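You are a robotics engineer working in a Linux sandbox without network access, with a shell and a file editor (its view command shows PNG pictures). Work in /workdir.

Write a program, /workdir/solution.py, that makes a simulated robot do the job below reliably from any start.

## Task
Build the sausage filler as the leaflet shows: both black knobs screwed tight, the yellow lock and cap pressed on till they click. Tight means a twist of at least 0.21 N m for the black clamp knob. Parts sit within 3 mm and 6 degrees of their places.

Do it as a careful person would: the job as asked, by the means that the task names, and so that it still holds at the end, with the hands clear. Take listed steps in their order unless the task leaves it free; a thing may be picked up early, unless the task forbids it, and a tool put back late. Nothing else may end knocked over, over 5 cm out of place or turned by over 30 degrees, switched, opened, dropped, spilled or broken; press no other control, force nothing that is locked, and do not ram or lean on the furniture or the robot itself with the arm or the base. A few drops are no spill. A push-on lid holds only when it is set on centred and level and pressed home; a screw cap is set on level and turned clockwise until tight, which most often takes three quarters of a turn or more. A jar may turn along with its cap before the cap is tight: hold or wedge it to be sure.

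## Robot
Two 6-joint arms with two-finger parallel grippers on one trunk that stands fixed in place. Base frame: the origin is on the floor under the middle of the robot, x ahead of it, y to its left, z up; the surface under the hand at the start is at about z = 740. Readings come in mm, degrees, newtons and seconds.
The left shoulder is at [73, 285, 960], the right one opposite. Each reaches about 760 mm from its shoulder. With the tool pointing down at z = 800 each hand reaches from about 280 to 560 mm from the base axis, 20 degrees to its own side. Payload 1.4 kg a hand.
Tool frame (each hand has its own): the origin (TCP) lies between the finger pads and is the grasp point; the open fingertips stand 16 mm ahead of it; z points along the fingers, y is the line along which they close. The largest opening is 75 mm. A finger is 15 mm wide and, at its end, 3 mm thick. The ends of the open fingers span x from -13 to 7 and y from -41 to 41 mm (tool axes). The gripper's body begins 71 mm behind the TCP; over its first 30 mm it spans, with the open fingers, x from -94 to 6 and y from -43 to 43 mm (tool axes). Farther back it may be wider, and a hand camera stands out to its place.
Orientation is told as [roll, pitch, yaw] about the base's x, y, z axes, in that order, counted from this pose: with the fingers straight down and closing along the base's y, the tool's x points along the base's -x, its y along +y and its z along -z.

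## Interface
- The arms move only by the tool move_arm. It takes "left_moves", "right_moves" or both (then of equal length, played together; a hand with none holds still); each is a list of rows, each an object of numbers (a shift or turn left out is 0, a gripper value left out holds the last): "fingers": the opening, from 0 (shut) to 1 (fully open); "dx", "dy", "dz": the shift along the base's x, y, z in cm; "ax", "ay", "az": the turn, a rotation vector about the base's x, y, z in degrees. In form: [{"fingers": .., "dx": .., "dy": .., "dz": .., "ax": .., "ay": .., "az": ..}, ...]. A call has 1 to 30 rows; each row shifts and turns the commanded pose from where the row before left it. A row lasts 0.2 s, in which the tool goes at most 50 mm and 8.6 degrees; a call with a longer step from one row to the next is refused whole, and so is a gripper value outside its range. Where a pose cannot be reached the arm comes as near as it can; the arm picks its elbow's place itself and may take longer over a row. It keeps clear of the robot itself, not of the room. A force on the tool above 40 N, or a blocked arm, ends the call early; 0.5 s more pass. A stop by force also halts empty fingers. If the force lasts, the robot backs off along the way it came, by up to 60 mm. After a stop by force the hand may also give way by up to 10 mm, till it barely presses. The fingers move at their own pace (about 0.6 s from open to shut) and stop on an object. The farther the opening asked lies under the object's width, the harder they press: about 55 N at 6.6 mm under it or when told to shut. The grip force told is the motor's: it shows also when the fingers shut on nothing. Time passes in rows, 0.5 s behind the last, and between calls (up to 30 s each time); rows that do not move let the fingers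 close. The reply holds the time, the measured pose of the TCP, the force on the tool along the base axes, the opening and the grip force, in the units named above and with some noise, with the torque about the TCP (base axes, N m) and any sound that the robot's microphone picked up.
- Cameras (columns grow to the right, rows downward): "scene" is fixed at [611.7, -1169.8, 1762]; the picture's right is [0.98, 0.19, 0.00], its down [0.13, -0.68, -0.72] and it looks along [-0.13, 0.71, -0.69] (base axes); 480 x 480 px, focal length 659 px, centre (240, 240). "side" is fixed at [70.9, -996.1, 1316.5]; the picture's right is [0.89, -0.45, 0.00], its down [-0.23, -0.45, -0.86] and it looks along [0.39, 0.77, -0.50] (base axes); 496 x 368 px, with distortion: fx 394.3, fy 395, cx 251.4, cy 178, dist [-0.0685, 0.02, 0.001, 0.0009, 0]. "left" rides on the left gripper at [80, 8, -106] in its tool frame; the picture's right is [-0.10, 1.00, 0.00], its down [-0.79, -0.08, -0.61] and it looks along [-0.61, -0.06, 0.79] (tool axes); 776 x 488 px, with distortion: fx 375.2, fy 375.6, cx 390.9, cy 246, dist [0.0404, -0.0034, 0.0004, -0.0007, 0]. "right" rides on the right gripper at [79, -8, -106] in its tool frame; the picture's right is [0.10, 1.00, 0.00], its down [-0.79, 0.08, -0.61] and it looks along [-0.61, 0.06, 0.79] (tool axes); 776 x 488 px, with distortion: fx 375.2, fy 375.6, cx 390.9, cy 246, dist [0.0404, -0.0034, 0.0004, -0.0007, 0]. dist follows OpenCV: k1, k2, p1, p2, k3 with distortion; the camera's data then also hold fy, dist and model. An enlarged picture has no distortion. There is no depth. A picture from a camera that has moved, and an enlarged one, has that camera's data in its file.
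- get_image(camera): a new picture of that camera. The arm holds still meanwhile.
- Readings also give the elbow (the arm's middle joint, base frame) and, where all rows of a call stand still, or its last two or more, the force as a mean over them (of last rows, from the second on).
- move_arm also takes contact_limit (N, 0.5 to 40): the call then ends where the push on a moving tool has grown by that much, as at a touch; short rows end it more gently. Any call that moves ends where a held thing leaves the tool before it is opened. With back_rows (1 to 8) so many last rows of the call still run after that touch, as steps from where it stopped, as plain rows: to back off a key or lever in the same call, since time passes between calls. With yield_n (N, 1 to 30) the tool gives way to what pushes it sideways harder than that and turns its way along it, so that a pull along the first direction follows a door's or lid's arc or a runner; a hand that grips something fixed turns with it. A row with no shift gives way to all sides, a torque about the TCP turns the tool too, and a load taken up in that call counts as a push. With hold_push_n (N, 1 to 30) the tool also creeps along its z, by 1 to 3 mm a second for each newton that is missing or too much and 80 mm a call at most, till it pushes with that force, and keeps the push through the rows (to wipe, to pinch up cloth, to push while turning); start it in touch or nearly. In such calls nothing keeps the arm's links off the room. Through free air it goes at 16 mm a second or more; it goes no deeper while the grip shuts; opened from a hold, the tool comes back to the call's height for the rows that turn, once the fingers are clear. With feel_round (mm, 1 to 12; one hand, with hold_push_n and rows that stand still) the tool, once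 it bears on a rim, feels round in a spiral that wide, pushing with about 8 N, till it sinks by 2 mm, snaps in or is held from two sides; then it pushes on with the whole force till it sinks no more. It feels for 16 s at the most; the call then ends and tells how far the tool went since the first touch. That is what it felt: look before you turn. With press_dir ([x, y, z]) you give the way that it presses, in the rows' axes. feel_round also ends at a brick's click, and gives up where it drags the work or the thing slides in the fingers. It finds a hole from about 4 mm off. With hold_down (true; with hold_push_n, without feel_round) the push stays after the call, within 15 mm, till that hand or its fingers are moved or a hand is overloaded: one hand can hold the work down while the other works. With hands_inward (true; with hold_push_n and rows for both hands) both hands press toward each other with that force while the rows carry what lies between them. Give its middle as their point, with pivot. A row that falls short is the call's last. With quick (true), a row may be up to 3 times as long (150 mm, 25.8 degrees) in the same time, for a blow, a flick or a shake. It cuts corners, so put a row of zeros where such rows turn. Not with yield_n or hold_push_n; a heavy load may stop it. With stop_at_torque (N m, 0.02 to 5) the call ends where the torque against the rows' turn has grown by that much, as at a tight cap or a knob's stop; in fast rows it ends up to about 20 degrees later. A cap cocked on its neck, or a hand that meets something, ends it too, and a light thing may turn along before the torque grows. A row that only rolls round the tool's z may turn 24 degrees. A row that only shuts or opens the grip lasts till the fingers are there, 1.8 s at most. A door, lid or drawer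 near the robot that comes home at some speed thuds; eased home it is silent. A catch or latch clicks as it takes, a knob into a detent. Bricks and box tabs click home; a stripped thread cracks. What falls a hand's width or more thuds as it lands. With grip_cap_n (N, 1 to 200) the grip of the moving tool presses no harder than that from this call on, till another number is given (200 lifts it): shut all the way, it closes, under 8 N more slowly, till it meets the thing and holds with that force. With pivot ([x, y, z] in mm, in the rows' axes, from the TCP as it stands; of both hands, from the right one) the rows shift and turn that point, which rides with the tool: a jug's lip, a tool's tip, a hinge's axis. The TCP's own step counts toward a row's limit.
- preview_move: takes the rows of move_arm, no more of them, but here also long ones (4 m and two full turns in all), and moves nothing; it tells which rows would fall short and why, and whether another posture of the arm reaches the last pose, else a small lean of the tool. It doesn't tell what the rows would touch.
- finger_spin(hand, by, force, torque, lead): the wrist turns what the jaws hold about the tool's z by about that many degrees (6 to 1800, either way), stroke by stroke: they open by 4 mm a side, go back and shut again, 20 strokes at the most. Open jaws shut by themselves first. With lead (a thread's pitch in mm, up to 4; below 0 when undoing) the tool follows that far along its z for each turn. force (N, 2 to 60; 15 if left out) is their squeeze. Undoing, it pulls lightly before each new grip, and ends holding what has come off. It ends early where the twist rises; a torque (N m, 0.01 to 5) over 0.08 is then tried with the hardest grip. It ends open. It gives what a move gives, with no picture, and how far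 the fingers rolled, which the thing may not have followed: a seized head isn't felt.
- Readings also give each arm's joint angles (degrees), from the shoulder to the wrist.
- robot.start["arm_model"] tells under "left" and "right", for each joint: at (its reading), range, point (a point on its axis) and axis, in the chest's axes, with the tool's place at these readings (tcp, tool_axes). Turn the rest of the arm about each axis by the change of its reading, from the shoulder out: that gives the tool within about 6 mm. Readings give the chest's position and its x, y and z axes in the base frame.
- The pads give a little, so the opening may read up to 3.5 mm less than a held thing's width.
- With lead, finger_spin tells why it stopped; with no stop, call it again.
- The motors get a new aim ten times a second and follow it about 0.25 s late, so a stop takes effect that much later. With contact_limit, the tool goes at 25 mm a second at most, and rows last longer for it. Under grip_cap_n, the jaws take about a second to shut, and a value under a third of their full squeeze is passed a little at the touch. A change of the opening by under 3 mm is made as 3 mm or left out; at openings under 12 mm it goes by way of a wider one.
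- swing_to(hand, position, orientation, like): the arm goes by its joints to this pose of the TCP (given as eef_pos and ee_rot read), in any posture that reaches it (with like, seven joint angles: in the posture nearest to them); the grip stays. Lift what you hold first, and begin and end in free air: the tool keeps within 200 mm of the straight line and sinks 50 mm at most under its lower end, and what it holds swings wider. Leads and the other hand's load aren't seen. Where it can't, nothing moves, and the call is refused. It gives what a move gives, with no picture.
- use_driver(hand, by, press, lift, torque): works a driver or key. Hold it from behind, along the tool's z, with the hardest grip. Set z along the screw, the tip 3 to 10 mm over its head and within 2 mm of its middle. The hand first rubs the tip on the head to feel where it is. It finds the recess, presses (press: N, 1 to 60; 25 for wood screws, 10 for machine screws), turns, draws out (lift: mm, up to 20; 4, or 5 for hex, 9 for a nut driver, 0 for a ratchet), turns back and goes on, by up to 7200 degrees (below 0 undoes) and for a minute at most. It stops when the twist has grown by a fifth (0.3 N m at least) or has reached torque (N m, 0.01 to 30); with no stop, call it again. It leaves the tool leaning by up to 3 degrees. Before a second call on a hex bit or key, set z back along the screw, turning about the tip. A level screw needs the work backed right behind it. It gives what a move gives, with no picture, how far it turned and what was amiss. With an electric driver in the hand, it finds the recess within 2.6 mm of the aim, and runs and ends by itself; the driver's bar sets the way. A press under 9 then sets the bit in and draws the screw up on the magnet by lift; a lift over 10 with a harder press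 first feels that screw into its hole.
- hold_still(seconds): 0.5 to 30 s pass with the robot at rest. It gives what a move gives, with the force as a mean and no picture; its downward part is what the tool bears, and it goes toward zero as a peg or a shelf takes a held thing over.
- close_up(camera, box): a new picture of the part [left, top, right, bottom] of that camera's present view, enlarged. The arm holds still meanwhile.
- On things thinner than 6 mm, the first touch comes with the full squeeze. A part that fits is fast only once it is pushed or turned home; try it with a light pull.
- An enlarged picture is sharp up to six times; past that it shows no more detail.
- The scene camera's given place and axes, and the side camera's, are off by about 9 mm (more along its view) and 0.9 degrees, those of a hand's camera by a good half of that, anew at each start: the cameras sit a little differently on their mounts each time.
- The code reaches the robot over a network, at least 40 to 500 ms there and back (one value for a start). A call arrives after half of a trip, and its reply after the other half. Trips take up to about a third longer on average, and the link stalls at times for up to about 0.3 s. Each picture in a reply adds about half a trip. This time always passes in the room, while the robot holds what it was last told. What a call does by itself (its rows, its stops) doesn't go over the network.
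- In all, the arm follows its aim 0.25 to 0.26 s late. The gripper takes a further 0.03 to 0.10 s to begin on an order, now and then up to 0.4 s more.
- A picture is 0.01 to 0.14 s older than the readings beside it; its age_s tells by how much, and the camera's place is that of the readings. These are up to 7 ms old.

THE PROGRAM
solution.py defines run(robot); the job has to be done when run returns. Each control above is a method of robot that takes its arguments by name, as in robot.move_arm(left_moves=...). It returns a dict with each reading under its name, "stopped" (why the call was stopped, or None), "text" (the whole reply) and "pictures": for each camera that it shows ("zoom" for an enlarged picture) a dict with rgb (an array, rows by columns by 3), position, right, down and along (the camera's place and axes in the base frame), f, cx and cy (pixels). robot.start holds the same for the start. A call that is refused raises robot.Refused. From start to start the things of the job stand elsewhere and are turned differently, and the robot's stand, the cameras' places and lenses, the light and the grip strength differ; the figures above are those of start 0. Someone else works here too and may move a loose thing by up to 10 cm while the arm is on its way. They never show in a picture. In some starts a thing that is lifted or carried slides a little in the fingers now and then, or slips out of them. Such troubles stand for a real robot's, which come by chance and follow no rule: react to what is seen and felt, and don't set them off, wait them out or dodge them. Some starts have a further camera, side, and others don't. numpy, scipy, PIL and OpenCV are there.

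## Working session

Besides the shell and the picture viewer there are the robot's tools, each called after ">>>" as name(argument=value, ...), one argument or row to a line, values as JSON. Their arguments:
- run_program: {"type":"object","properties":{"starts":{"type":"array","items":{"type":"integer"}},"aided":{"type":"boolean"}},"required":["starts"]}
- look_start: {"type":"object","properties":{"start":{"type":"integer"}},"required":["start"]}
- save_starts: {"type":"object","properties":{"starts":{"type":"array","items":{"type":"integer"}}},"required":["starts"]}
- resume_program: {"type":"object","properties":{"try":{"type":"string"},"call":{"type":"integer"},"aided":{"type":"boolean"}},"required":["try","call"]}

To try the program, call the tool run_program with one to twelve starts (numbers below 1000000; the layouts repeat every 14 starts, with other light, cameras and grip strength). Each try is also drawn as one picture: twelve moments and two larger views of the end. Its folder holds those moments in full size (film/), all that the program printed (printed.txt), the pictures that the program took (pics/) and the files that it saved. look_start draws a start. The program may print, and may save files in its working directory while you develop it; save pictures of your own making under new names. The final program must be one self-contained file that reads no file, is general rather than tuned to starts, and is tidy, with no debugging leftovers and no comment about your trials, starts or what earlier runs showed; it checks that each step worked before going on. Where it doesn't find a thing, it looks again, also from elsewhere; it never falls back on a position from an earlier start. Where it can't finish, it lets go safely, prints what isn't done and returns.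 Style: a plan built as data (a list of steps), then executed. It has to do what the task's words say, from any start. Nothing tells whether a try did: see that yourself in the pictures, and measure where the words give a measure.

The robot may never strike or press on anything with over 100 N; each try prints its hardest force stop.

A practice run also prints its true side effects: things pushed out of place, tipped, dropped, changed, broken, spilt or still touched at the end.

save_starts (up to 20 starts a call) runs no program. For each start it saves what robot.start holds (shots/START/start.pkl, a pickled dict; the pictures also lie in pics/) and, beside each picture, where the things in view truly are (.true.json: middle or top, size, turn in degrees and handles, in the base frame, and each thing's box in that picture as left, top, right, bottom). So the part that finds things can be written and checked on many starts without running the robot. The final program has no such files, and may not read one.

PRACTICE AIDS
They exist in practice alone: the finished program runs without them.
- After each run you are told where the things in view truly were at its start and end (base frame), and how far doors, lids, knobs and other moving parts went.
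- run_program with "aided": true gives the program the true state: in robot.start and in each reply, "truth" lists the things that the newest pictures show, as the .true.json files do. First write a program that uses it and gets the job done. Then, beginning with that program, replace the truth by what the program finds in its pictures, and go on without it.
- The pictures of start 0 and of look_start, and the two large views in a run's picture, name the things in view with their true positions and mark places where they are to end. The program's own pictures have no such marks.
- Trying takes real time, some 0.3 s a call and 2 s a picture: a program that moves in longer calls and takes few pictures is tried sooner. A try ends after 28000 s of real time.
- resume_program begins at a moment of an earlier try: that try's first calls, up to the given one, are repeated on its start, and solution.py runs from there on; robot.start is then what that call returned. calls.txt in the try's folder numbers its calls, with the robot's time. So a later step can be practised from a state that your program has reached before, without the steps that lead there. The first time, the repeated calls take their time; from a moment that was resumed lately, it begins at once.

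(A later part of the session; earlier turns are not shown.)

```bash
cd /workdir && sed -n 381,740p src/m_skills.py
```

```text
        self.rise(arm, carry(move.goal, part.shape.skin)[:, 2].min() - 2 - part.skin[:, 2].min(), 6)
        self.let_go(arm, move.grip, HOVER)
        part.stance = move.goal
        part.lay(part.at)
        if not self.sight(arm, part, [], 16):
            raise Setback(f"the {part.kind.name} is not where it was laid")
        part.lay(part.at)

    def park(self, part, taken=False, step=None, depth=2):
        """Lays a part on a free spot outside the cells that are taken, other parts out of its way first."""
        scene, stage = self.scene, staged(step or last_fitting(part.kind), self.scene.site)
        for _ in range(4):
            others = [other for other in scene.loose if other is not part]
            move = plan_parking(self.arms, scene, part, taken | scene.bench(), scene.obstacles(), stage)
            if move and self.take(part, move):
                return self.lay_down(move, move.grip.tool)
            if not move:
                move = depth and plan_parking(self.arms, scene, part, taken | scene.bench(), scene.obstacles(*others), stage)
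                if not move:
                    break
                blockers, needed = in_the_way(move, HOVER, others)
                for blocker in blockers:
                    self.park(blocker, taken | needed, depth=depth - 1)
        raise Stuck(f"the {part.kind.name} cannot be moved")

    def uncover(self, kind):
        """Looks again for a part that has not been seen, then behind the larger loose parts."""
        covers = sorted(self.scene.loose, key=lambda part: -part.shape.reach)[:2]
        for cover in (None, *covers):
            if not self.scene.lying(kind):
                if cover in self.scene.loose:
                    self.park(cover, footprint(cover, 60))
                self.rest()
                self.look_round()
        if not self.scene.lying(kind):
            raise Setback(f"the {kind.name} is not to be seen")

    def fetch(self, step):
        """Takes a part for a step in such a way that it can be built in. Gives the move."""
        scene = self.scene

        def easiest(*ignored):
            moves = [(plan_move(self.arms, part, stage.seat, stage.rise, *[scene.obstacles(part, *ignored)] * 2), part)
                     for part in scene.lying(step.kind)]
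            return min(moves, key=lambda item: item[0].cost if item[0] else np.inf)

        self.uncover(step.kind)
        for _ in range(6):
            stage = staged(step, scene.base.at)
            move, part = easiest()
            if move and self.take(part, move):
                return move
            if not move:
                move, part = easiest(*scene.loose)
                others = [other for other in scene.loose if other is not part]
                blockers, needed = in_the_way(move, stage.rise, others) if move else ([], False)
                for blocker in blockers:
                    self.park(blocker, needed)
                if not blockers:
                    self.park(part, step=step)
        raise Setback(f"the {step.kind.name} cannot be taken")

    # ---- making room for the work

    def place_base(self, step):
        """Draws the base by its rods to where the hands can do all steps well, loose parts out of its way first."""
        scene, needs = self.scene, bench_needs()
        for _ in range(5):
            hitches = ((draw, plan_hitch(self.arms, draw, scene.obstacles(scene.base, *draw.in_the_way)))
                       for draw in plan_draws(self.arms, scene, needs))
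            draw = next((draw for draw, hitch in hitches if hitch), None)
            if draw is None:
                break
            scene.planned = draw.goal
            for part in draw.in_the_way:
                self.park(part, draw.swept)
            for part in crowded(self.arms, scene, scene.loose, draw.goal, 12):
                with contextlib.suppress(Stuck):
                    self.park(part, draw.swept)
            hitch = plan_hitch(self.arms, draw, scene.obstacles(scene.base))
            if hitch:
                self.pull(*hitch, draw)
        scene.planned = None

    def clear_bench(self, step):
        """Moves away the loose parts that the growing filler would shut in."""
        for part in crowded(self.arms, self.scene, self.scene.loose, self.scene.base.at, 4):
            with contextlib.suppress(Stuck):
                self.park(part)

    def pull(self, arm, tools, draw):
        """Holds a rod and leads it across the table, with more force where the hand stays behind."""
        self.spread(arm, 34)
        self.travel(arm, arm.solve(tools[0]))
        self.glide(arm, tools[1], 8)
        self.rig.fingers(arm, 0)
        if abs(arm.opening - 2 * ROD_RADIUS + 1) > 3.5:
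            raise Setback("the fingers missed the rod")
        way, force = (tools[-2] - tools[1])[:3, 3] / norm((tools[-2] - tools[1])[:3, 3]), 8.0
        for tool in (*tools[2:-1], *[tools[-2]] * 4):
            if (tools[-2] - arm.tool)[:3, 3] @ way < 4 or not self.glide(arm, tool, 7, free=False, force=force * way):
                break
            force = np.clip(force + 0.25 * (tool - arm.tool)[:3, 3] @ way, 0, 20)
        self.glide(arm, arm.tool, free=False)
        self.rig.fingers(arm, 34)
        self.scene.move_base(shift(*(arm.tool - tools[-2])[:2, 3]) @ draw.poses[-1])
        self.glide(arm, arm.tool @ inverse(tools[-2]) @ tools[-1], 8)
        self.rise(arm, 120, 20)
        self.overlook(arm)

    # ---- fitting

    def tool_for(self, arm, seat, height):
        return self.scene.base.at @ shift(z=height) @ seat @ inverse(arm.grip)

    def offset(self, part, seat):
        """Where a part is from its seat, in the base's axes."""
        return between(seat, inverse(self.scene.base.at) @ part.at)

    def hover(self, arm, seat, entry, tolerance, free):
        """Holds a part just over an opening, such that the shoulder alone would lower it in."""
        mouth, point = arm.solve(self.tool_for(arm, seat, entry - 0.5)), arm.grip[:3, 3]
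        self.settle(arm, arm.tools(self.dipped(arm, mouth, point, -4)), point, tolerance, 5 if free else 2, free)

    def dip(self, arm, seat, height):
        """Brings the held part to that height by the shoulder alone; the other joints stay stuck where they are."""
        goal = self.dipped(arm, arm.joints, arm.grip[:3, 3], self.offset(arm.held, seat)[2] - height)
        self.rig.follow({arm: np.array([arm.joints, goal])}, 2, free=False)

    def sidle(self, arm, seat, entry, attempt):
        """Sets a corner of the nozzle's flange between the slot's lips, and slides it along the back wall till it drops in.

        Tells whether the hand has the room for that, from one side or the other.
        """
        axes, obstacles = self.scene.base.at[:3, :3], self.scene.obstacles(arm.held)
        first = np.sign((arm.shoulder - arm.held.middle) @ axes[:, 0]) * (-1) ** attempt
        for side in (first, -first):
            tools = [self.tool_for(arm, shift(side * x, y) @ seat @ turn("z", side * roll), entry + z) for x, y, z, roll, _ in SIDLE]
            joints = arm.solve(np.array(tools))
            if headroom(joints).min() > 1 and clearance(arm, joints, arm.opening, obstacles).min() > -4:
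                self.glide(arm, tools[0], 4)
                self.settle(arm, tools[0], arm.grip[:3, 3], 1.0)
                for tool, (*_, push) in zip(tools[1:], SIDLE[1:]):
                    self.glide(arm, tool, 2, free=False, force=axes @ np.multiply(push, (side, 1, 1)))
                return True
        return False

    def stir(self, arm, seat):
        """Leads the held part round in a small spiral while it bears lightly on a rim."""
        ways = np.linspace(0.3, 1, 26)[:, None] * spins(9)[np.arange(26) % 9, :3, 0]
        ways[-1] = 0
        tool = self.tool_for(arm, seat, self.offset(arm.held, seat)[2] - 1)
        path = arm.solve(np.array([shift(*1.5 * way) @ tool for way in ways]))
        self.rig.send({arm: arm.aims(path, 1.8 * ways - 2.5 * UP)}, 3)

    def engage(self, arm, seat, entry, depth, host, free):
        """Sets the held part into an opening that begins at the entry's height; tries anew where it lands on the rim.

        Gives the seat, moved to where the host has the opening.
        """
        part, spot, aim = arm.held, seat[:3, 3] + entry * UP, seat
        inside, play = max(entry - 3.5, depth + 1.5), 4 if depth < entry else 1.3
        for attempt in range(14):
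            self.hover(arm, aim, entry, 2.0, free)
            if not self.compare(arm, part, spot, host) and not self.compare(arm, part, spot):
                raise Setback(f"the {part.kind.name} cannot be made out over the base")
            change = host.seat @ inverse(host.place) if host else np.eye(4)
            aim = nudged(seat, (*(carry(change, spot) - spot)[:2], 0, 0, 0, bearing(change[:, 0]) * (part.kind is WHEEL)))
            if part.kind is not NOZZLE or not self.sidle(arm, aim, entry, attempt):
                scatter = CHANCE.normal(0, min(0.12 * attempt, 0.7) * (depth < entry), 2)
                self.hover(arm, shift(*scatter) @ aim, entry, 0.6, free)
                self.dip(arm, aim, depth)
                if self.offset(part, aim)[2] > inside and depth < entry:
                    self.stir(arm, aim)
                if self.offset(part, aim)[2] > inside:
                    self.dip(arm, aim, depth)
            offset = self.offset(part, aim)
            if offset[2] < inside and norm(offset[:2]) < play:
                return aim
            self.dip(arm, aim, entry + 5)
        raise Setback(f"the {part.kind.name} does not go in")

    def lower(self, arm, seat, height):
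        """Slides the engaged part down to that height, a short way at a time. Tells whether it got near."""
        push, offset = 0, self.offset(arm.held, seat)
        while offset[2] > height + 2 and push < 10:
            aside, before = self.scene.base.at[:3, :2] @ offset[:2], offset[2]
            self.glide(arm, shift(*aside / 2) @ self.tool_for(arm, seat, max(height, before - 14)), 5,
                       free=False, force=-push * UP)
            offset = self.offset(arm.held, seat)
            push += 3 * (offset[2] > before - 4)
        return offset[2] < height + 6

    def insert(self, arm, step, seat):
        """Lowers the held part from over its seat onto it. Tells whether it got there."""
        self.compare(arm, arm.held, seat[:3, 3] + step.entries[0] * UP)
        self.glide(arm, self.tool_for(arm, seat, step.entries[0] + 4), 4)
        for entry, after, host in zip(step.entries, (*step.entries[1:], None), (*step.hosts, None, None)):
            floor = after + 3 if after else step.stop + step.drop
            host = next((part for part in self.scene.built if part.kind is host), None)
            aim = self.engage(arm, seat, entry, max(entry - 6, floor), host, entry == step.entries[0])
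            if not self.lower(arm, aim, floor):
                return False
        if step.kind is WHEEL:
            self.square_up(arm, seat, host)
        return True

    def square_up(self, arm, seat, piston):
        """Turns the wheel to and fro by its play on the spindle, so that both end square to the base."""
        for yaw in (6, -6, 0):
            self.glide(arm, self.tool_for(arm, seat @ turn("z", yaw), 1), 8, free=False)
        piston.seat = piston.place

    def left_at_work(self, step):
        """Looks whether a part that is missed, or was last seen there, lies at the step's seat. Gives it and a move for it."""
        scene, stage = self.scene, staged(step, self.scene.base.at)
        near = [part for part in scene.lying(step.kind) if part.middle[2] > TABLE + 25 and scene.base.gaps(part.skin).min() < 60]
        if not self.troubled or not near and not scene.lacks(step.kind):
            return None
        scene.parts = [part for part in scene.parts if part not in near]
        part = Part(step.kind, stage.seat)
        move = plan_move(self.arms, part, stage.seat, stage.rise, *[scene.obstacles()] * 2)
        if not move:
            return None
        arm, part.at = move.arm, move.goal
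        self.spread(arm, freed(move.grip))
        self.travel(arm, arm.solve(shift(z=30) @ move.goal @ move.grip.tool))
        self.watch(arm, step.seat[:3, 3] + step.entries[0] * UP, stage.rise)
        if self.inspect(arm, part, [*(other.at for other in near), move.goal, shift(z=-step.release) @ move.goal]):
            view = self.rig.look(arm)
            if judge(view, hue_mask(view, part.kind.hue), part.kind, part.at, [*arm.hand(), *scene.bodies()], 2.5)[0] > 0.4:
                scene.parts.append(part)
                return part, move
        return None

    def bring(self, step):
        """Fetches a part and holds it over its seat. Gives it and its move."""
        move = self.fetch(step)
        arm, self.rig.clicked = move.arm, False
        self.travel(arm, arm.solve(shift(z=step.entries[0] + 14 - step.release) @ move.goal @ inverse(arm.grip)))
        self.sight_held(arm, 8)
        self.watch(arm, step.seat[:3, 3] + step.entries[0] * UP, step.entries[0] + 14)
        return arm.held, move

    def fit_part(self, step):
        """Sets a part on its seat, and mends that as long as it does not sit well."""
        part, move = self.left_at_work(step) or self.bring(step)
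        arm, top = move.arm, step.entries[0] + 14
        seat = nearest_turn(step.kind, step.seat, inverse(self.scene.base.at) @ move.goal)
        for _ in range(4):
            if arm.held and not self.insert(arm, step, seat):
                self.rise(arm, top - self.offset(part, seat)[2], 6)
                continue
            if arm.held:
                self.let_go(arm, move.grip, 30)
            if not self.inspect(arm, part, [part.at, self.scene.base.at @ seat]):
                raise Setback(f"the {part.kind.name} is not to be seen on its seat")
            offset = self.offset(part, seat)
            if sits_well(offset, step):
                part.place, part.seat = seat, nudged(seat, offset * (0, 0, step.stop > 0, 0, 0, part.kind is PISTON))
                return
            if step.kind is RING:
                arm = self.tamp(part, seat)
            else:
                self.grasp(arm, part, replace(move.grip, skew=None), top - offset[2])
        raise Setback(f"the {part.kind.name} does not sit well")

    def tamp(self, ring, seat):
        """Strokes the high side of a ring that hangs on the cup's rim inwards and down. Gives the arm that did it."""
        outward = max(spins(16)[:, :3, 0], key=lambda way: -way @ ring.at[:3, 2])
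        top = carry(self.scene.base.at, seat[:3, 3]) + 36 * outward + 4 * UP
        arm, tool = plan_press(self.arms, top, self.scene.obstacles(ring))
        tool = self.come_over(arm, tool, 0, 30)
        self.glide(arm, tool, 4, free=False, force=-2 * UP)
        self.glide(arm, shift(*-4 * outward) @ tool, 2, free=False, force=-4 * (UP + outward))
        self.glide(arm, arm.tool, free=False)
        self.rise(arm, 45)
        self.watch(arm, seat[:3, 3], 0)
        return arm

    def inspect(self, arm, part, guesses):
        """Finds a part that was let go at the work, at one of these poses. Tells whether it was made out."""
        for part.at in guesses[::-1]:
            spot = carry(inverse(self.scene.base.at) @ part.at, part.shape.middle)
            if self.compare(arm, part, spot + part.shape.middle[2] * (part.kind is not NOZZLE) * UP):
                return True
        return False

    # ---- pressing and screwing

    def come_over(self, arm, tool, gap, height):
        """Brings the empty hand to that height over a pose at the work. Gives that pose as the hand then sees it."""
        on_base = inverse(self.scene.base.at) @ tool
        self.spread(arm, gap)
        self.travel(arm, arm.solve(shift(z=height) @ tool))
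        if not self.sight_work(arm):
            raise Setback("the base is not where it was")
        return self.scene.base.at @ on_base

    def press(self, step):
        """Presses a part home with the shut fingertips, harder and harder till it clicks."""
        part = self.scene.part_on(step.seat)
        arm, tool = plan_press(self.arms, carry(part.at, (0, 0, part.shape.high[2])), self.scene.obstacles(part))
        tool = self.come_over(arm, tool, 0, 15)
        self.settle(arm, shift(z=5) @ tool, np.array([0, 0, 16.0]), 1.0)
        self.glide(arm, shift(z=-1) @ tool, 2, free=False)
        home = shift(z=-self.offset(part, part.place)[2]) @ tool
        for force in (8, 15, 22, 29, 36, 44):
            if self.rig.clicked or not self.glide(arm, home, 2, rest=4, free=False, force=-force * UP):
                break
        self.glide(arm, arm.tool, rest=5, free=False)
        self.rise(arm, 25)
        if not self.rig.clicked:
            raise Setback(f"the {part.kind.name} has not clicked")
        part.seat = part.place

    def tighten(self, step):
        """Screws a knob down stroke by stroke till the twist shows that it is tight."""
        scene, rig, knob = self.scene, self.rig, self.scene.part_on(step.seat)
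        arm, tools = plan_strokes(self.arms, scene.base.at @ knob.place, scene.obstacles(knob))
        middle = len(tools) // 2
        tools = self.come_over(arm, tools[middle], 46, 26) @ inverse(tools[middle]) @ tools
        self.glide(arm, tools[middle], 6)

        def swing_to(last):
            first = np.argmin([norm(between(arm.tool, tool)) for tool in tools])
            passed = np.linspace(first, last, abs(last - first) + 1).astype(int)
            rig.follow({arm: np.vstack([arm.joints, arm.solve(tools[passed])])}, 48)

        for _ in range(13 * 72 // len(tools)):
            swing_to(0)
            self.settle(arm, tools[0], np.array([0, 0, 10.0]), 1.5, 3)
            rig.fingers(arm, 0)
            if abs(arm.opening - 28.5) > 4:
                raise Setback("the fingers missed the knob")
            rig.follow({arm: arm.solve(tools[:3])}, 30, 1, free=False, force=-1.5 * UP)
            loose = arm.torque[2] < 0.3 and rig.follow({arm: arm.solve(tools[2:])}, 44, 1, free=False, force=-1.5 * UP,
                                                       stop_at_torque=0.22)
            tight = (not loose or arm.torque[2] > 0.3) and self.wring(arm, scene.base.at @ knob.place)
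            self.glide(arm, arm.tool, free=False)
            rig.fingers(arm, 44)
            if tight:
                swing_to(middle)
                self.rise(arm, 26)
                knob.seat = knob.place
                return
        raise Setback("the knob does not get tight")

    def wring(self, arm, axis):
        """Turns on a little about an upright axis. Tells whether the twist rose to that of a tight knob."""
        start, twists = inverse(axis) @ arm.tool, []
        for angle in np.arange(2, 15, 2):
            self.rig.send({arm: arm.aims(arm.solve([axis @ turn("z", -angle) @ start]))}, 3)
            twists.append(arm.torque[2])
            if min(twists[-2:]) > 0.42:
                break
        return np.sort(twists)[-2:].mean() > 0.33
```

```bash
cd /workdir && cat dev/harness.py dev/x6.py dev/cases.py dev/sub.py dev/lg.sh; cat dev/traces.py
```

```text
# ================================================================ dev harness
import os, pickle, time, sys, traceback
exec(open('/workdir/dev/pick.py').read())
np.set_printoptions(precision=1, suppress=True, linewidth=200)
LOG = open('log.txt', 'w'); DEPTH = [0]; SPY = [None]
NAMES = {'nozzle': 'filling nozzle', 'yellow lock': 'yellow nozzle lock', 'blue ring': 'blue sealing ring', 'barrel': 'filler barrel',
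         'piston': 'piston', 'red bridge': 'red bridge', 'washer': 'nylon washer', 'black knob': 'black clamp knob',
         'hand wheel': 'hand wheel', 'yellow cap': 'yellow spindle cap'}


def log(*a):
    s = SPY[0]
    print('%4d %6.1f %s%s' % (s.n, s.clock, ' ' * DEPTH[0], ' '.join('%.2f' % x if isinstance(x, float) else str(x) for x in a)), file=LOG, flush=True)


class Spy:
    def __init__(self, robot, n):
        self.Refused = robot.Refused
        self._r, self.start, self.n, self.clock, self.truth, self.replies = robot, robot.start, n, robot.start.get('clock', 0.0), None, open('replies.txt', 'w')

    def watch(self):
        seen = vars(self).setdefault('seen', {})
        for t in self.truth or []:
            old = seen.get(t['name'])
            if old is not None and norm(np.subtract(old, t['centre'])[:2]) > 15 and t['name'] not in ('nylon washer', 'black clamp knob') and max(old[2], t['centre'][2]) - min(old[2], t['centre'][2]) < 3 and abs(old[2] - seen.get('z' + t['name'])) < 3:
                log('MOVED', t['name'], old, t['centre'])
            seen[t['name']] = t['centre']; seen.setdefault('z' + t['name'], t['centre'][2])

    def __getattr__(self, name):
        f = getattr(self._r, name)

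        def g(**kw):
            r = f(**kw); self.n += 1; self.clock = r.get('clock', self.clock); self.truth = r.get('truth', self.truth); self.watch()
            if 'left_force' in r:
                opts = {k: v for k, v in kw.items() if 'moves' not in k}
                print(self.n, name, opts, r['text'].split('truth')[0][:1500], file=self.replies, flush=True)
                extra = [l for l in r['text'].split('\n') if l and not l.startswith(('left_', 'right_', 'clock', 'chest', 'truth')) and 'joints allow' not in l and not l.startswith('stops so far')]
                if r['stopped'] or name != 'move_arm' or set(opts) or extra:
                    log('!', name, opts, ' / '.join(extra)[:400])
            return r
        return g


def true_of(name, near=None):
    c = [t for t in (SPY[0].truth or []) if t['name'] == name]
    return c and min(c, key=lambda t: 0 if near is None else norm(np.array(t['centre']) - near))


def true_base():
    t = true_of('sausage filler base')
    return t and shift(*t['centre'][:2], TABLE) @ turn('z', t['yaw']) @ shift(0, 5)


def tell(self, part):
    """estimate against truth, absolute and relative to the base"""
    t, b = true_of(NAMES[part.kind.name], part.middle), true_base()
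    if not t: return 'no truth'
    s = 'err %s' % (part.middle - t['centre'])
    if b is not None and len(b):
        s += ' on base est %s true %s' % (carry(inverse(self.scene.base.at), part.middle), carry(inverse(b), t['centre']))
    return s + ' tilt %.1f/%s yaw %.1f/%.1f' % (lean(part.at), t.get('tilt'), bearing(part.at[:, 0]), t['yaw'])


def rel(self, part):
    t, b = true_of(NAMES[part.kind.name], part.middle), true_base()
    if not t or not len(b): return 'no truth'
    e = carry(inverse(self.scene.base.at), part.middle); u = carry(inverse(b), t['centre'])
    return 'true %s relerr %s base %s tilt %.1f/%s yaw %.1f/%.0f' % (u, e - u, between(b, self.scene.base.at)[[0, 1, 2, 5]], lean(part.at), t.get('tilt'), bearing((inverse(self.scene.base.at) @ part.at)[:, 0]), wrap(t['yaw'] - bearing(b[:, 0])))


def snap(tag, view, bodies, others=()):
    cv2.imwrite('ov/%04d_%s.jpg' % (SPY[0].n, tag), drawn_on(view, bodies, others))


def drawn_on(view, bodies, others):
    im = np.clip((np.exp(view.tone) - 25) * 1.2, 0, 255).astype(np.uint8)
    for b in bodies:
        t = Trace(view, b, (*bodies, *others))
        for u, v in t.project()[1] if len(t.contours) else ():
            cv2.circle(im, (int(u * 16), int(v * 16)), 16, (0, 255, 0), -1, cv2.LINE_AA, 4)
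    os.makedirs('ov', exist_ok=True)
    return im[::-1, ::-1, ::-1]


def brief(x):
    if isinstance(x, Arm): return x.name
    if isinstance(x, Part): return x.kind.name
    if isinstance(x, Step): return '%s %s' % (x.action, x.kind and x.kind.name)
    if isinstance(x, Move): return 'Move(%s tilt %.0f->%.0f cost %.1f%s)' % (x.arm.name, 180 - lean(x.source @ x.grip.tool), 180 - lean(x.goal @ x.grip.tool), x.cost, ' rough' * x.grip.rough)
    if isinstance(x, np.ndarray): return str(x[:3, 3]) if x.shape == (4, 4) else str(x) if x.size < 8 else '.'
    if isinstance(x, (list, dict, Grip)): return '.'
    return '%.2f' % x if isinstance(x, float) else str(x)[:60]


def trace(name, after=None, quiet=False):
    if not hasattr(Builder, name): return
    f = getattr(Builder, name)

    def g(self, *a, **k):
        head = ' '.join([name, *map(brief, a), *('%s=%s' % (n, brief(v)) for n, v in k.items())])
        if not quiet: log(head)
        DEPTH[0] += 1
        try: r = f(self, *a, **k)
        finally: DEPTH[0] -= 1
        try: more = after(self, *a) if after else ''
        except Exception as e: more = 'TRACE ' + repr(e)
        if quiet or after: log(head if quiet else '=' + name, '->', brief(r), more)
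        return r
    setattr(Builder, name, g)


_fit = fit
LAST = {}


def fit(views, bodies, others=(), reaches=(3, 1.5, 0.7)):
    r = _fit(views, bodies, others, reaches); LAST['fit'] = (views, bodies, others, r); return r


_refit = refit


def refit(views, body, others, *a, **k):
    r = _refit(views, body, others, *a, **k); LAST['fit'] = (views, [body], others, [r]); return r


def shown(tag):
    views, bodies, others, r = LAST['fit']; snap(tag, views[-1], bodies, others); return 'sup %.2f/%d' % r[0]


def state(arm): return 'q %s F %s' % (arm.joints.round(), arm.force.round())
def moved(self, arm, tool, *_): return 'miss %s F %s' % (between(arm.tool, tool), arm.force.round())


def base_err(self):
    b = true_base()
    return 'base err %s' % between(b, self.scene.base.at) if b is not None and len(b) else ''


_learn = Arm.learn
LAG = open('lag.txt', 'w')


def learn(self):
    print(SPY[0].n, self.side, 0 if self.held is None else self.held.kind.weight, *np.r_[self.reading, self.aim - self.reading, self.push, self.driven, (self.lag_terms(self.joints, self.driven) * self.lag).sum(-1), self.moved].round(3), file=LAG, flush=True)
    _learn(self)


Arm.learn = learn
_aims = Arm.aims


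def aims(self, path, force=(0, 0, 0)):
    self.moved = path[-1] - self.joints
    return _aims(self, path, force)


Arm.aims = aims
exec(open('/workdir/dev/traces.py').read())


def checkpoint(b, k):
    dump(dict(arms=b.arms, rest={n: v for n, v in vars(b).items() if n not in ('rig', 'arms', 'views', 'troubles')}, k=k), 'state_%d.pkl' % SPY[0].n)
    log('#### checkpoint before step', k, 'cpu %.0f' % time.process_time())


def run(robot):
    first = 0
    spy = SPY[0] = Spy(robot, RESUME[1] if RESUME else 0)
    if RESUME:
        D = undump('/workdir/runs/%s/state_%d.pkl' % RESUME); b = Builder.__new__(Builder); b.rig = Rig.__new__(Rig)
        b.rig.robot, b.rig.clicked = spy, False; b.arms = b.rig.arms = D['arms']; b.watcher = None; b.troubles = Setback, robot.Refused, ValueError, cv2.error; vars(b).update(D['rest']); first = D['k']
        for a in b.arms:
            a.astray = getattr(a, 'astray', True)
            if not hasattr(a, 'lag'): a.lag, a.doubt = np.c_[PLAY, np.tile((0.055, -0.02, 0), (6, 1))], np.tile(np.diag([0.15, 0.025, 0.025, 0.15]) ** 2, (6, 1, 1))
    else:
        b = Builder(spy)
    try:
        experiment(b, first)
    except Exception as e:
        log('CRASH', traceback.format_exc()[-900:]); print('CRASH', repr(e)[:200]); checkpoint(b, LAST.get('k', first))
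    print('calls', spy.n, 'clock %.0f cpu %.0f' % (spy.clock, time.process_time()))


def steps(b, first, last=99):
    for k in range(first, min(len(PLAN), last)):
        LAST['k'] = k
        if not b.do(PLAN[k]):
            log('#### FAILED', str(PLAN[k])); _print('FAILED', PLAN[k]); checkpoint(b, k); return False
        checkpoint(b, k + 1)
    return True


_print = print


def print(*a, **k):
    if a and str(a[0]).startswith('Setback'):
        tb = traceback.extract_tb(sys.exc_info()[2]); log('!!!!', a[0], ' < '.join(f.name for f in tb[::-1] if f.name != 'g'))
        _print(SPY[0].n, a[0][9:70])
    else: _print(*a, **k)
ATTEMPTS = 2
def experiment(b, first):
    steps(b, first)
# cases.py name [glob of runs] [-v] [kind] : re-runs recorded perception cases with the current src
exec(open('/workdir/dev/off.py').read()); exec(open('/workdir/dev/pick.py').read())
np.set_printoptions(precision=1, suppress=True, linewidth=200)
_stems = {}
def stems_of(run):
    if run not in _stems:
        calls = [int(l.split()[0]) for l in open(run + '/calls.txt') if l.split()[-1] in ('get_image', 'close_up')]
        files = sorted((f[:-4] for f in glob.glob(run + '/pics/*.png') if '/000_' not in f), key=lambda f: int(f.split('/')[-1].split('_')[0]))
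        _stems[run] = dict(zip(calls[-len(files):], files))
    return _stems[run]
class FakeRig(Rig):
    def __init__(s, arms, stems): s.arms, s.pics, s.used = arms, [loadpic(f) for f in stems], set()
    def picture(s, arm, points=None):
        eye = (chain(arm.side, arm.reading)[0] @ arm.told_mount)[:3, 3]
        own = [k for k, p in enumerate(s.pics) if norm(np.array(p['position']) - eye) < 8]
        k = next((k for k in own if k not in s.used), own[-1]); s.used.add(k)
        arm.locate(camera_pose(s.pics[k]) @ inverse(arm.told_mount)); return s.pics[k]
LAST = {}
_fit = fit
def fit(views, bodies, others=(), reaches=(3, 1.5, 0.7)):
    r = _fit(views, bodies, others, reaches); LAST['fit'] = (views, bodies, others, r); LAST['n'] = LAST.get('n', 0) + 1; return r
_refit = refit
def refit(views, body, others, *a, **k):
    r = _refit(views, body, others, *a, **k); LAST['fit'] = (views, [body], others, [r]); LAST.setdefault('refits', []).append(r); return r
def load_case(f):
    run, n = f.split('/cases/')[0], int(f.split('/')[-1][:4])
    arms, S, watcher, args = undump(f); T = pickle.load(open(f[:-4] + '.true', 'rb'))
    b = Builder.__new__(Builder); b.arms, b.scene, b.watcher = arms, S, watcher
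    for p in S.parts: p.shape = p.kind.shape
    b.rig = FakeRig(arms, [s for c, s in stems_of(run).items() if n < c <= T['last']])
    LAST.clear(); return b, args, T
def case_files(name, runs='04*'): return sorted(f for f in glob.glob('/workdir/runs/%s/cases/*_%s.pkl' % (runs, name)) if os.path.exists(f[:-4] + '.true') and f.split('/')[-1][5:-4] == name)
def tag(f): return f.split('/')[-3].replace('_start', '/') + ':' + f.split('/')[-1][:4]
def show(out='/tmp/m.png', scale=.85):
    views, bodies, others, r = LAST['fit']; sheet([cv2.resize(overlay(v, bodies, others, gain=1.2), (776, 488)) for v in views], 2, out, scale)
def pmap(f, items):
    import multiprocessing as mp
    with mp.get_context('fork').Pool(2) as p: return p.map(f, items, 1)
def one_compare(f):
    b, args, T = load_case(f); part = args[1]; t0 = time.process_time(); _b = borne_out; S = []; globals()['borne_out'] = lambda *s: (S.append(s), _b(*s))[1]; ok = b.compare(*args); globals()['borne_out'] = _b; r = (S[part is args[0].held:] + LAST['fit'][3])[:2]
    e = carry(inverse(b.scene.base.at), part.middle) - carry(inverse(T['base']), T['abs']) if T['abs'] is not None and T['base'] is not None else np.full(3, np.nan)
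    if part.kind is KNOB: e = e - (0, 0, 2)
    return dict(f=f, kind=part.kind.name, held=part is args[0].held, ok=ok, e=e, sup=r, base=between(T['base'], b.scene.base.at)[[0, 1, 2, 5]] if T['base'] is not None else None, cpu=time.process_time() - t0, tilt=(round(lean(part.at), 1), T['tilt']))
def one_sight(f):
    b, args, T = load_case(f); arm, part = args[:2]; e0 = part.middle - T['abs'] if T['abs'] is not None else np.zeros(3)
    t0 = time.process_time(); ok = b.sight(arm, part, args[-1])
    return dict(f=f, kind=part.kind.name, reach=args[-1], ok=ok, e0=e0, e=part.middle - T['abs'] if T['abs'] is not None else np.zeros(3), sup=LAST['refits'], tilt=180 - lean(arm.tool), yaw=(round(bearing(part.at[:, 0])), T['yaw']), cpu=time.process_time() - t0)
def one_held(f):
    b, args, T = load_case(f); arm = args[0]; part = arm.held; e0 = part.middle - T['abs'] if T['abs'] is not None else np.zeros(3); g0 = arm.grip
    ok = b.sight_held(*args[:2])
    return dict(f=f, kind=part.kind.name, ok=ok, e0=e0, e=part.middle - T['abs'] if T['abs'] is not None else np.zeros(3), sup=LAST['refits'], move=between(g0, arm.grip))
def sups(r): return ' '.join('%.2f/%d' % x for x in r)
def sub(f,a,b):
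    f='/workdir/'+f; s=open(f).read(); assert s.count(a)==1,(f,s.count(a),a); open(f,'w').write(s.replace(a,b))
def swap(f,a,z,b):
    """replace from marker a up to (not including) marker z"""
    f='/workdir/'+f; s=open(f).read(); assert s.count(a)==1,(f,s.count(a),a); i=s.index(a); j=len(s) if z is None else s.index(z,i+1); open(f,'w').write(s[:i]+b+s[j:])
#!/bin/bash
# lg.sh run from to [width]
awk -v a=$2 -v b=$3 '$1>=a && $1<=b' /workdir/runs/$1/log.txt | grep -vE '^ *[0-9]+ +[0-9.]+ +(line_up|engage|lower|insert|fetch|fit_part) ' | sed -E 's/ -> None//; s/ +/ /g; s/\[ /[/g; s/ \]/]/g; s/ on base//; s/ free=False//; s/\.0?([] ])/\1/g' | cut -c1-${4:-200}
for n in ('do','survey','fetch','park','lay_down','insert','fit_part','press','tighten','place_base','back_out'): trace(n)
trace('drive', lambda s, arm, *a: state(arm), True)
trace('glide', moved, True)
trace('settle', moved, True)
trace('take', lambda s, part, move: 'opening %.1f' % move.arm.opening)
trace('sight', lambda s, arm, part, *a: shown('sight') + ' ' + tell(s, part), True)
trace('sight_held', lambda s, arm, *a: shown('held') + ' open %.1f ' % arm.opening + tell(s, arm.held).split(' on base')[0] + ' tilt %.1f' % lean(arm.held.at), True)
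def shown4(tag):
    views, bodies, others, r = LAST['fit']
    ims = [cv2.resize(drawn_on(v, bodies, others), (776, 488)) for v in views]; ims += [ims[0] * 0] * (4 - len(ims))
    cv2.imwrite('ov/%04d_%s.jpg' % (SPY[0].n, tag), np.vstack([np.hstack(ims[:2]), np.hstack(ims[2:])]))
    return 'sup ' + ' '.join('%.2f/%d' % x for x in r)
trace('compare', lambda s, arm, part, *a: shown4('cmp') + ' ' + rel(s, part), True)
trace('let_go', None, True)
trace('engage', lambda s, arm, seat, *a: 'offset %s' % s.offset(arm.held, seat))
trace('lower', lambda s, arm, seat, *a: 'offset %s' % s.offset(arm.held, seat))
trace('sight_work', lambda s, arm, *a: shown('work') + ' ' + base_err(s), True)
trace('wring', lambda s, arm, *a: 'Tz %.2f' % arm.torque[2], True)
trace('pull', lambda s, *a: base_err(s))
trace('overlook', lambda s, *a: base_err(s), True)
def scene_report(s, *a):
    S = s.scene
    return base_err(s) + ' at %s yaw %.0f lacks %s' % (S.base.at[:2, 3], bearing(S.base.at[:, 0]), [k.name for k in KINDS if S.lacks(k)])
trace('look_round', scene_report)
trace('watch', lambda s, *a: brief(s.watcher), True)
_follow = Rig.follow
def follow(self, paths, pace=35.0, *a, **k):
    r = _follow(self, paths, pace, *a, **k)
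    for arm, p in paths.items():
        if pace == 2 and len(p) == 2: log('dip', 'miss', between(arm.tool, arm.tools(p[-1])), 'dq', (arm.joints - p[0]).round(2).tolist(), 'F', arm.force.round())
    return r
Rig.follow = follow
trace('sidle', lambda s, arm, seat, *a: 'offset %s' % s.offset(arm.held, seat))
trace('stir', lambda s, arm, seat: 'offset %s F %s' % (s.offset(arm.held, seat), arm.force.round()), True)
trace('tamp'); trace('square_up')
trace('sight_square', lambda s, arm, part: shown('square') + ' yaw %.1f true %s' % (bearing(part.at[:, 0]) % 90, true_of('piston')['yaw'] % 90), True)
def hue_report(s, arm, part, *a):
    out = []
    for v in LAST['fit'][0]:
        mask = hue_mask(v, part.kind.hue); skin = part.skin[:300]; others = [*arm.hand(), *s.scene.bodies()]
        px = v.project(skin[v.sees(skin, others)])[0].astype(int)
        out.append('%.2f/%d' % (mask[px[:, 1], px[:, 0]].mean() if len(px) else 0, len(px)))
    return 'hue ' + ' '.join(out)
trace('inspect', hue_report, True)
for n in ('clear_bench', 'left_at_work', 'bring', 'uncover', 'grasp'): trace(n)

# ---- cases for offline work
OLDLOG = globals().get('OLDLOG')
def nums(s): return np.array(re.findall(r'-?\d+\.?\d*', s), float)
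def truth_of(self, name, part):
    if OLDLOG is None:
        b = true_base(); t = part is not None and true_of(NAMES[part.kind.name], part.middle)
        return dict(base=b if b is not None and len(b) else None, abs=np.array(t['centre']) if t else None, tilt=t.get('tilt') if t else None, yaw=t['yaw'] if t else None)
    l = [l for l in OLDLOG.get(SPY[0].n, []) if re.match(r'\s*\d+\s+[\d.]+\s+=?%s ' % name, l) and ('->' in l or 'base err' in l)]
    out = dict(base=None, abs=None, tilt=None, yaw=None)
    if not l: return out
    l = l[-1]; m = re.search(r'base (?:err )?\[([^\]]*)\]', l)
    if m and name != 'sight':
        e = nums(m[1]); e = e[[0, 1, 2, 5]] if len(e) == 6 else e; at = self.scene.base.at
        out['base'] = shift(*(at[:3, 3] - e[:3])) @ turn('z', bearing(at[:, 0]) - e[3])
    m = re.search(r'tilt [\d.]+/(\d+) yaw -?[\d.]+/(-?[\d.]+)', l)
    if m: out['tilt'], out['yaw'] = float(m[1]), float(m[2]) + (bearing(out['base'][:, 0]) if name == 'compare' else 0)
    m = re.search(r'true \[([^\]]*)\]', l)
    if name == 'compare' and m: out['abs'] = carry(out['base'], nums(m[1]))
    m = re.search(r' err \[([^\]]*)\]', l)
    if name in ('sight', 'sight_held') and m: out['abs'] = part.middle - nums(m[1])
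    return out
def record(name):
    f = getattr(Builder, name)
    def g(self, *a, **k):
        if self.scene is None or LAST.get('recording'): return f(self, *a, **k)
        os.makedirs('cases', exist_ok=True); n = SPY[0].n; S = copy.copy(self.scene)
        if name != 'look_round': S.room = S.boards = None
        args = [len(x) if isinstance(x, list) else x for x in a]
        stem = 'cases/%04d_%s' % (n, name)
        dump((self.arms, S, self.watcher, args), stem + '.pkl'); LAST['recording'] = True
        try: r = f(self, *a, **k)
        finally: LAST['recording'] = False
        part = a[1] if name in ('sight', 'compare') else a[0].held if name == 'sight_held' else None
        try: pickle.dump(dict(truth_of(self, name, part), last=SPY[0].n, result=r), open(stem + '.true', 'wb'))
        except Exception as e: log('RECORD', repr(e))
        return r
    setattr(Builder, name, g)
for n in ('sight', 'sight_held', 'compare', 'sight_work', 'overlook', 'look_round'): record(n)
```

```bash
cd /workdir && cat /tmp/c1.py /tmp/c2.py /tmp/c3.py; ls runs | tail -12; df -h /workdir | tail -1; nproc; free -g
```

```text
exec(open('/workdir/dev/cases.py').read())
R = pmap(one_compare, case_files('compare')); pickle.dump(R, open('/tmp/cmp.pkl', 'wb'))
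exec(open('/workdir/dev/cases.py').read())
R = pickle.load(open('/tmp/cmp.pkl', 'rb')); print(len(R), 'cpu %.1f' % np.mean([r['cpu'] for r in R]))
for k in sorted({(r['kind'], r['held']) for r in R}):
    some = [r for r in R if (r['kind'], r['held']) == k]; e = np.array([r['e'] for r in some]); good = [r for r in some if np.abs(r['e']).max() < 2]
    print('%-12s %d n=%2d bad=%2d rms %s work %s part %s' % (*k, len(some), len(some) - len(good), np.sqrt(np.mean([r['e'] ** 2 for r in good], 0)), *(np.percentile([r['sup'][i][0] * 100 for r in good], (0, 10, 50)).astype(int) for i in (0, 1))))
seen = {}
for r in R:
    if not np.abs(r['e']).max() < 2 or not r['ok']:
        k = tag(r['f']).split(':')[0], r['kind']; seen[k] = seen.get(k, 0) + 1
        if seen[k] <= 3: print(tag(r['f']), r['kind'], r['held'], r['ok'], r['e'], sups(r['sup']), r['base'], r['tilt'])
exec(open('/workdir/dev/cases.py').read())
r = one_compare(glob.glob('/workdir/runs/%s/cases/%s_compare.pkl' % (sys.argv[1], sys.argv[2]))[0]); print(r['e'], sups(r['sup']), r['base'], r['tilt'], sups(LAST['refits'])); show(scale=.9)
040_start13
040_start5
040_start6
040_start7
041_start1
041_start12
041_start2
041_start20
041_start3
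041_start4
041_start8
041_start9
/dev/vda        252G  4.2G   78G   6% /
2
               total        used        free      shared  buff/cache   available
Mem:               3           0           3           0           0           3
Swap:              0           0           0
```

```bash
cd /workdir && grep -h MOVED runs/0[34]*/log.txt | head -20; grep -n '!!!!\|#### FAILED' runs/041_start*/log.txt | cut -c1-200; ls runs/041_start9/cases | grep look_round; cat dev/off.py | head -60
```

```text
  92  265.0    MOVED sausage filler base [514.0, -11.0, 841.0] [496.0, -1.0, 841.0]
 141  420.4    MOVED sausage filler base [472.0, 8.0, 841.0] [384.0, -1.0, 841.0]
  72  222.4    MOVED sausage filler base [422.0, -228.0, 841.0] [407.0, -227.0, 841.0]
 113  290.3    MOVED sausage filler base [535.0, -63.0, 841.0] [513.0, -63.0, 841.0]
 123  323.6    MOVED sausage filler base [513.0, -63.0, 841.0] [436.0, -72.0, 841.0]
  59  169.8    MOVED sausage filler base [472.0, -152.0, 841.0] [435.0, -163.0, 841.0]
  93  241.8    MOVED sausage filler base [532.0, -52.0, 841.0] [510.0, -58.0, 841.0]
 115  314.6    MOVED sausage filler base [497.0, -64.0, 841.0] [467.0, -75.0, 841.0]
 125  346.4    MOVED sausage filler base [467.0, -75.0, 841.0] [448.0, -79.0, 841.0]
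  93  223.1     MOVED sausage filler base [525.0, -126.0, 841.0] [499.0, -123.0, 841.0]
  94  226.8     MOVED sausage filler base [499.0, -123.0, 841.0] [458.0, -91.0, 841.0]
  95  230.2     MOVED sausage filler base [458.0, -91.0, 841.0] [417.0, -76.0, 841.0]
  96  233.9     MOVED sausage filler base [417.0, -76.0, 841.0] [372.0, -56.0, 842.0]
 147  345.9       MOVED yellow nozzle lock [325.0, -349.0, 746.0] [329.0, -262.0, 746.0]
 111  298.2     MOVED sausage filler base [514.0, -11.0, 841.0] [494.0, -18.0, 841.0]
 112  302.2     MOVED sausage filler base [494.0, -18.0, 841.0] [463.0, -13.0, 841.0]
 113  306.3     MOVED sausage filler base [463.0, -13.0, 841.0] [423.0, -6.0, 842.0]
 114  309.7     MOVED sausage filler base [423.0, -6.0, 842.0] [397.0, -8.0, 841.0]
  97  227.1     MOVED sausage filler base [562.0, -69.0, 841.0] [537.0, -82.0, 841.0]
  98  230.4     MOVED sausage filler base [537.0, -82.0, 841.0] [510.0, -90.0, 841.0]
runs/041_start1/log.txt:269: 310  692.2  !!!! Setback: the yellow lock has not clicked. press < do
runs/041_start1/log.txt:286: 350  766.4  !!!! Setback: the yellow lock has not clicked. press < do
runs/041_start1/log.txt:287: 350  766.4 #### FAILED press (yellow lock)
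runs/041_start12/log.txt:679: 790 1590.6  !!!! Setback: the black knob is not where it was. take < fetch < bring < fit_part < do
runs/041_start12/log.txt:690: 819 1638.6  !!!! Setback: the black knob cannot be moved. park < fetch < bring < fit_part < do
runs/041_start12/log.txt:691: 819 1638.6 #### FAILED fit part (black knob)
runs/041_start20/log.txt:267: 304  728.0  !!!! Setback: no hand has the room to press. plan_press < tamp < fit_part < do
runs/041_start20/log.txt:283: 346  829.1  !!!! Setback: no hand has the room to press. plan_press < tamp < fit_part < do
runs/041_start20/log.txt:284: 346  829.1 #### FAILED fit part (blue ring)
runs/041_start3/log.txt:98: 136  363.1  !!!! Setback: the yellow lock is not where it was. take < park < fetch < bring < fit_part < do
runs/041_start4/log.txt:375: 383  854.6  !!!! Setback: the piston cannot be taken. fetch < bring < fit_part < do
runs/041_start4/log.txt:517: 659 1411.3  !!!! Setback: the piston does not go in. engage < insert < fit_part < do
runs/041_start4/log.txt:518: 659 1411.3 #### FAILED fit part (piston)
runs/041_start8/log.txt:250: 278  616.3  !!!! Setback: no hand has the room to press. plan_press < tamp < fit_part < do
runs/041_start8/log.txt:266: 320  695.2  !!!! Setback: no hand has the room to press. plan_press < tamp < fit_part < do
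runs/041_start8/log.txt:267: 320  695.2 #### FAILED fit part (blue ring)
runs/041_start9/log.txt:221: 260  566.1  !!!! Setback: the fingers missed the yellow lock. grasp < take < fetch < bring < fit_part < do
runs/041_start9/log.txt:336: 536 1137.7  !!!! Setback: the yellow lock does not go in. engage < insert < fit_part < do
runs/041_start9/log.txt:337: 536 1137.7 #### FAILED fit part (yellow lock)
0268_look_round.pkl
0268_look_round.true
# offline helpers
import glob, json, pickle, os, sys, time
for f in sorted(glob.glob('/workdir/src/[a-y]_*.py')): exec(compile(open(f).read(),f,'exec'))
np.set_printoptions(precision=2, suppress=True, linewidth=170)
from PIL import Image
def loadpic(stem):
    p=json.load(open(stem+'.json')); p['rgb']=np.array(Image.open(stem+'.png').convert('RGB')); return p
def overlay(view,bodies,others=(),scale=1,rot=True,gain=1.0,box=None):
    im=cv2.resize(np.clip((np.exp(view.tone)-25)*float(gain),0,255).astype(np.uint8),None,fx=scale,fy=scale,interpolation=cv2.INTER_CUBIC)
    for b in bodies:
        t=Trace(view,b,(*bodies,*others))
        if len(t.contours)==0: continue
        for u,v in (t.project()[1]+0.5)*scale-0.5: cv2.circle(im,(int(u*16),int(v*16)),16,(0,255,0),-1,cv2.LINE_AA,4)
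    if box is not None: im=im[int(box[1]*scale):int(box[3]*scale),int(box[0]*scale):int(box[2]*scale)]
    return im[::-1,::-1] if rot else im
def sheet(ims,cols=2,out='/tmp/m.png',scale=1):
    w=max(i.shape[1] for i in ims);h=max(i.shape[0] for i in ims)
    W=Image.new('RGB',(w*cols,h*((len(ims)+cols-1)//cols)))
    for k,i in enumerate(ims): W.paste(Image.fromarray(np.ascontiguousarray(i)),((k%cols)*w,(k//cols)*h))
    if scale!=1: W=W.resize((int(W.width*scale),int(W.height*scale)),Image.LANCZOS)
    W.save(out)
def dimfit(make,d,keys,pairs,free,reaches=(2,1,0.6,0.4),others=()):
    """pairs: list of (view, body); all bodies get shape make(d); free: bodies with slack"""
    from scipy.optimize import least_squares
    for reach in reaches:
        sh=make(d); tr=[]
        for v,b in pairs:
            b.shape=sh; t=Trace(v,b,(b,*others)); t.eye=carry(inverse(b.at),v.eye); allc=sh.contours(t.eye)
            t.mask=v.sees(carry(b.at,allc[:,:3]),(b,*others))
            if t.mask.sum()<4: continue
            t.search(reach); _,miss,_,w=t.misfit(0.5*reach); _,px,_,n=t.project()
            t.n=n; t.e=px+n*(miss*t.scale)[:,None]; t.w=np.sqrt(w); tr.append(t)
        a0=[b.at for b in free]; x0=np.array([d[k] for k in keys],float); nf=6*len(free)
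        sl=np.concatenate([b.slack for b in free])
        def res(x):
            for i,b in enumerate(free): b.at=nudged(a0[i],x[6*i:6*i+6])
            dd=dict(d); dd.update(zip(keys,x[nf:])); s=make(dd); r=[0.3*x[:nf]/sl,0.05*(x[nf:]-x0)]
            for t in tr:
                c=s.contours(t.eye)
                if len(c)!=len(t.mask): r.append(np.zeros(len(t.w))); continue
                c=c[t.mask]
                r.append(t.w*((t.view.project(carry(t.body.at,c[:,:3]))[0]-t.e)*t.n).sum(1))
            return np.concatenate(r)
        s=least_squares(res,np.r_[np.zeros(nf),x0],loss='soft_l1',f_scale=0.7,diff_step=None,max_nfev=8); r=res(s.x)
        d.update(zip(keys,s.x[nf:].tolist()))
    for v,b in pairs: b.shape=make(d)
    print({k:round(d[k],2) for k in keys},'rms px %.2f'%np.sqrt(np.mean(r**2)))

def load_run(path):
    D=pickle.load(open(path+'/log.pkl','rb')); arms={}
    for l in D['log']:
        if l['h'] not in arms:
            a=arms[l['h']]=Arm.__new__(Arm); a.name=l['h']; a.side=1 if l['h']=='left' else -1; a.offsets=np.zeros(6); a.root=np.eye(4); a.mount=a.seen_mount=l['mount']; a.opening=l['opening']; a.held=None
    return D,arms
def mkview(arms,l):
    a=arms[l['h']]; a.sensed=l['sensed']; a.opening=l['opening']; return a.view(l['pic'])

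def load_cal(st):
    D,arms=load_run(f'runs/012_start{st}'); c,B=pickle.load(open('dev/cal012.pkl','rb'))[st]
    for h,a in arms.items(): a.offsets,a.mount,a.root=c[h]
```

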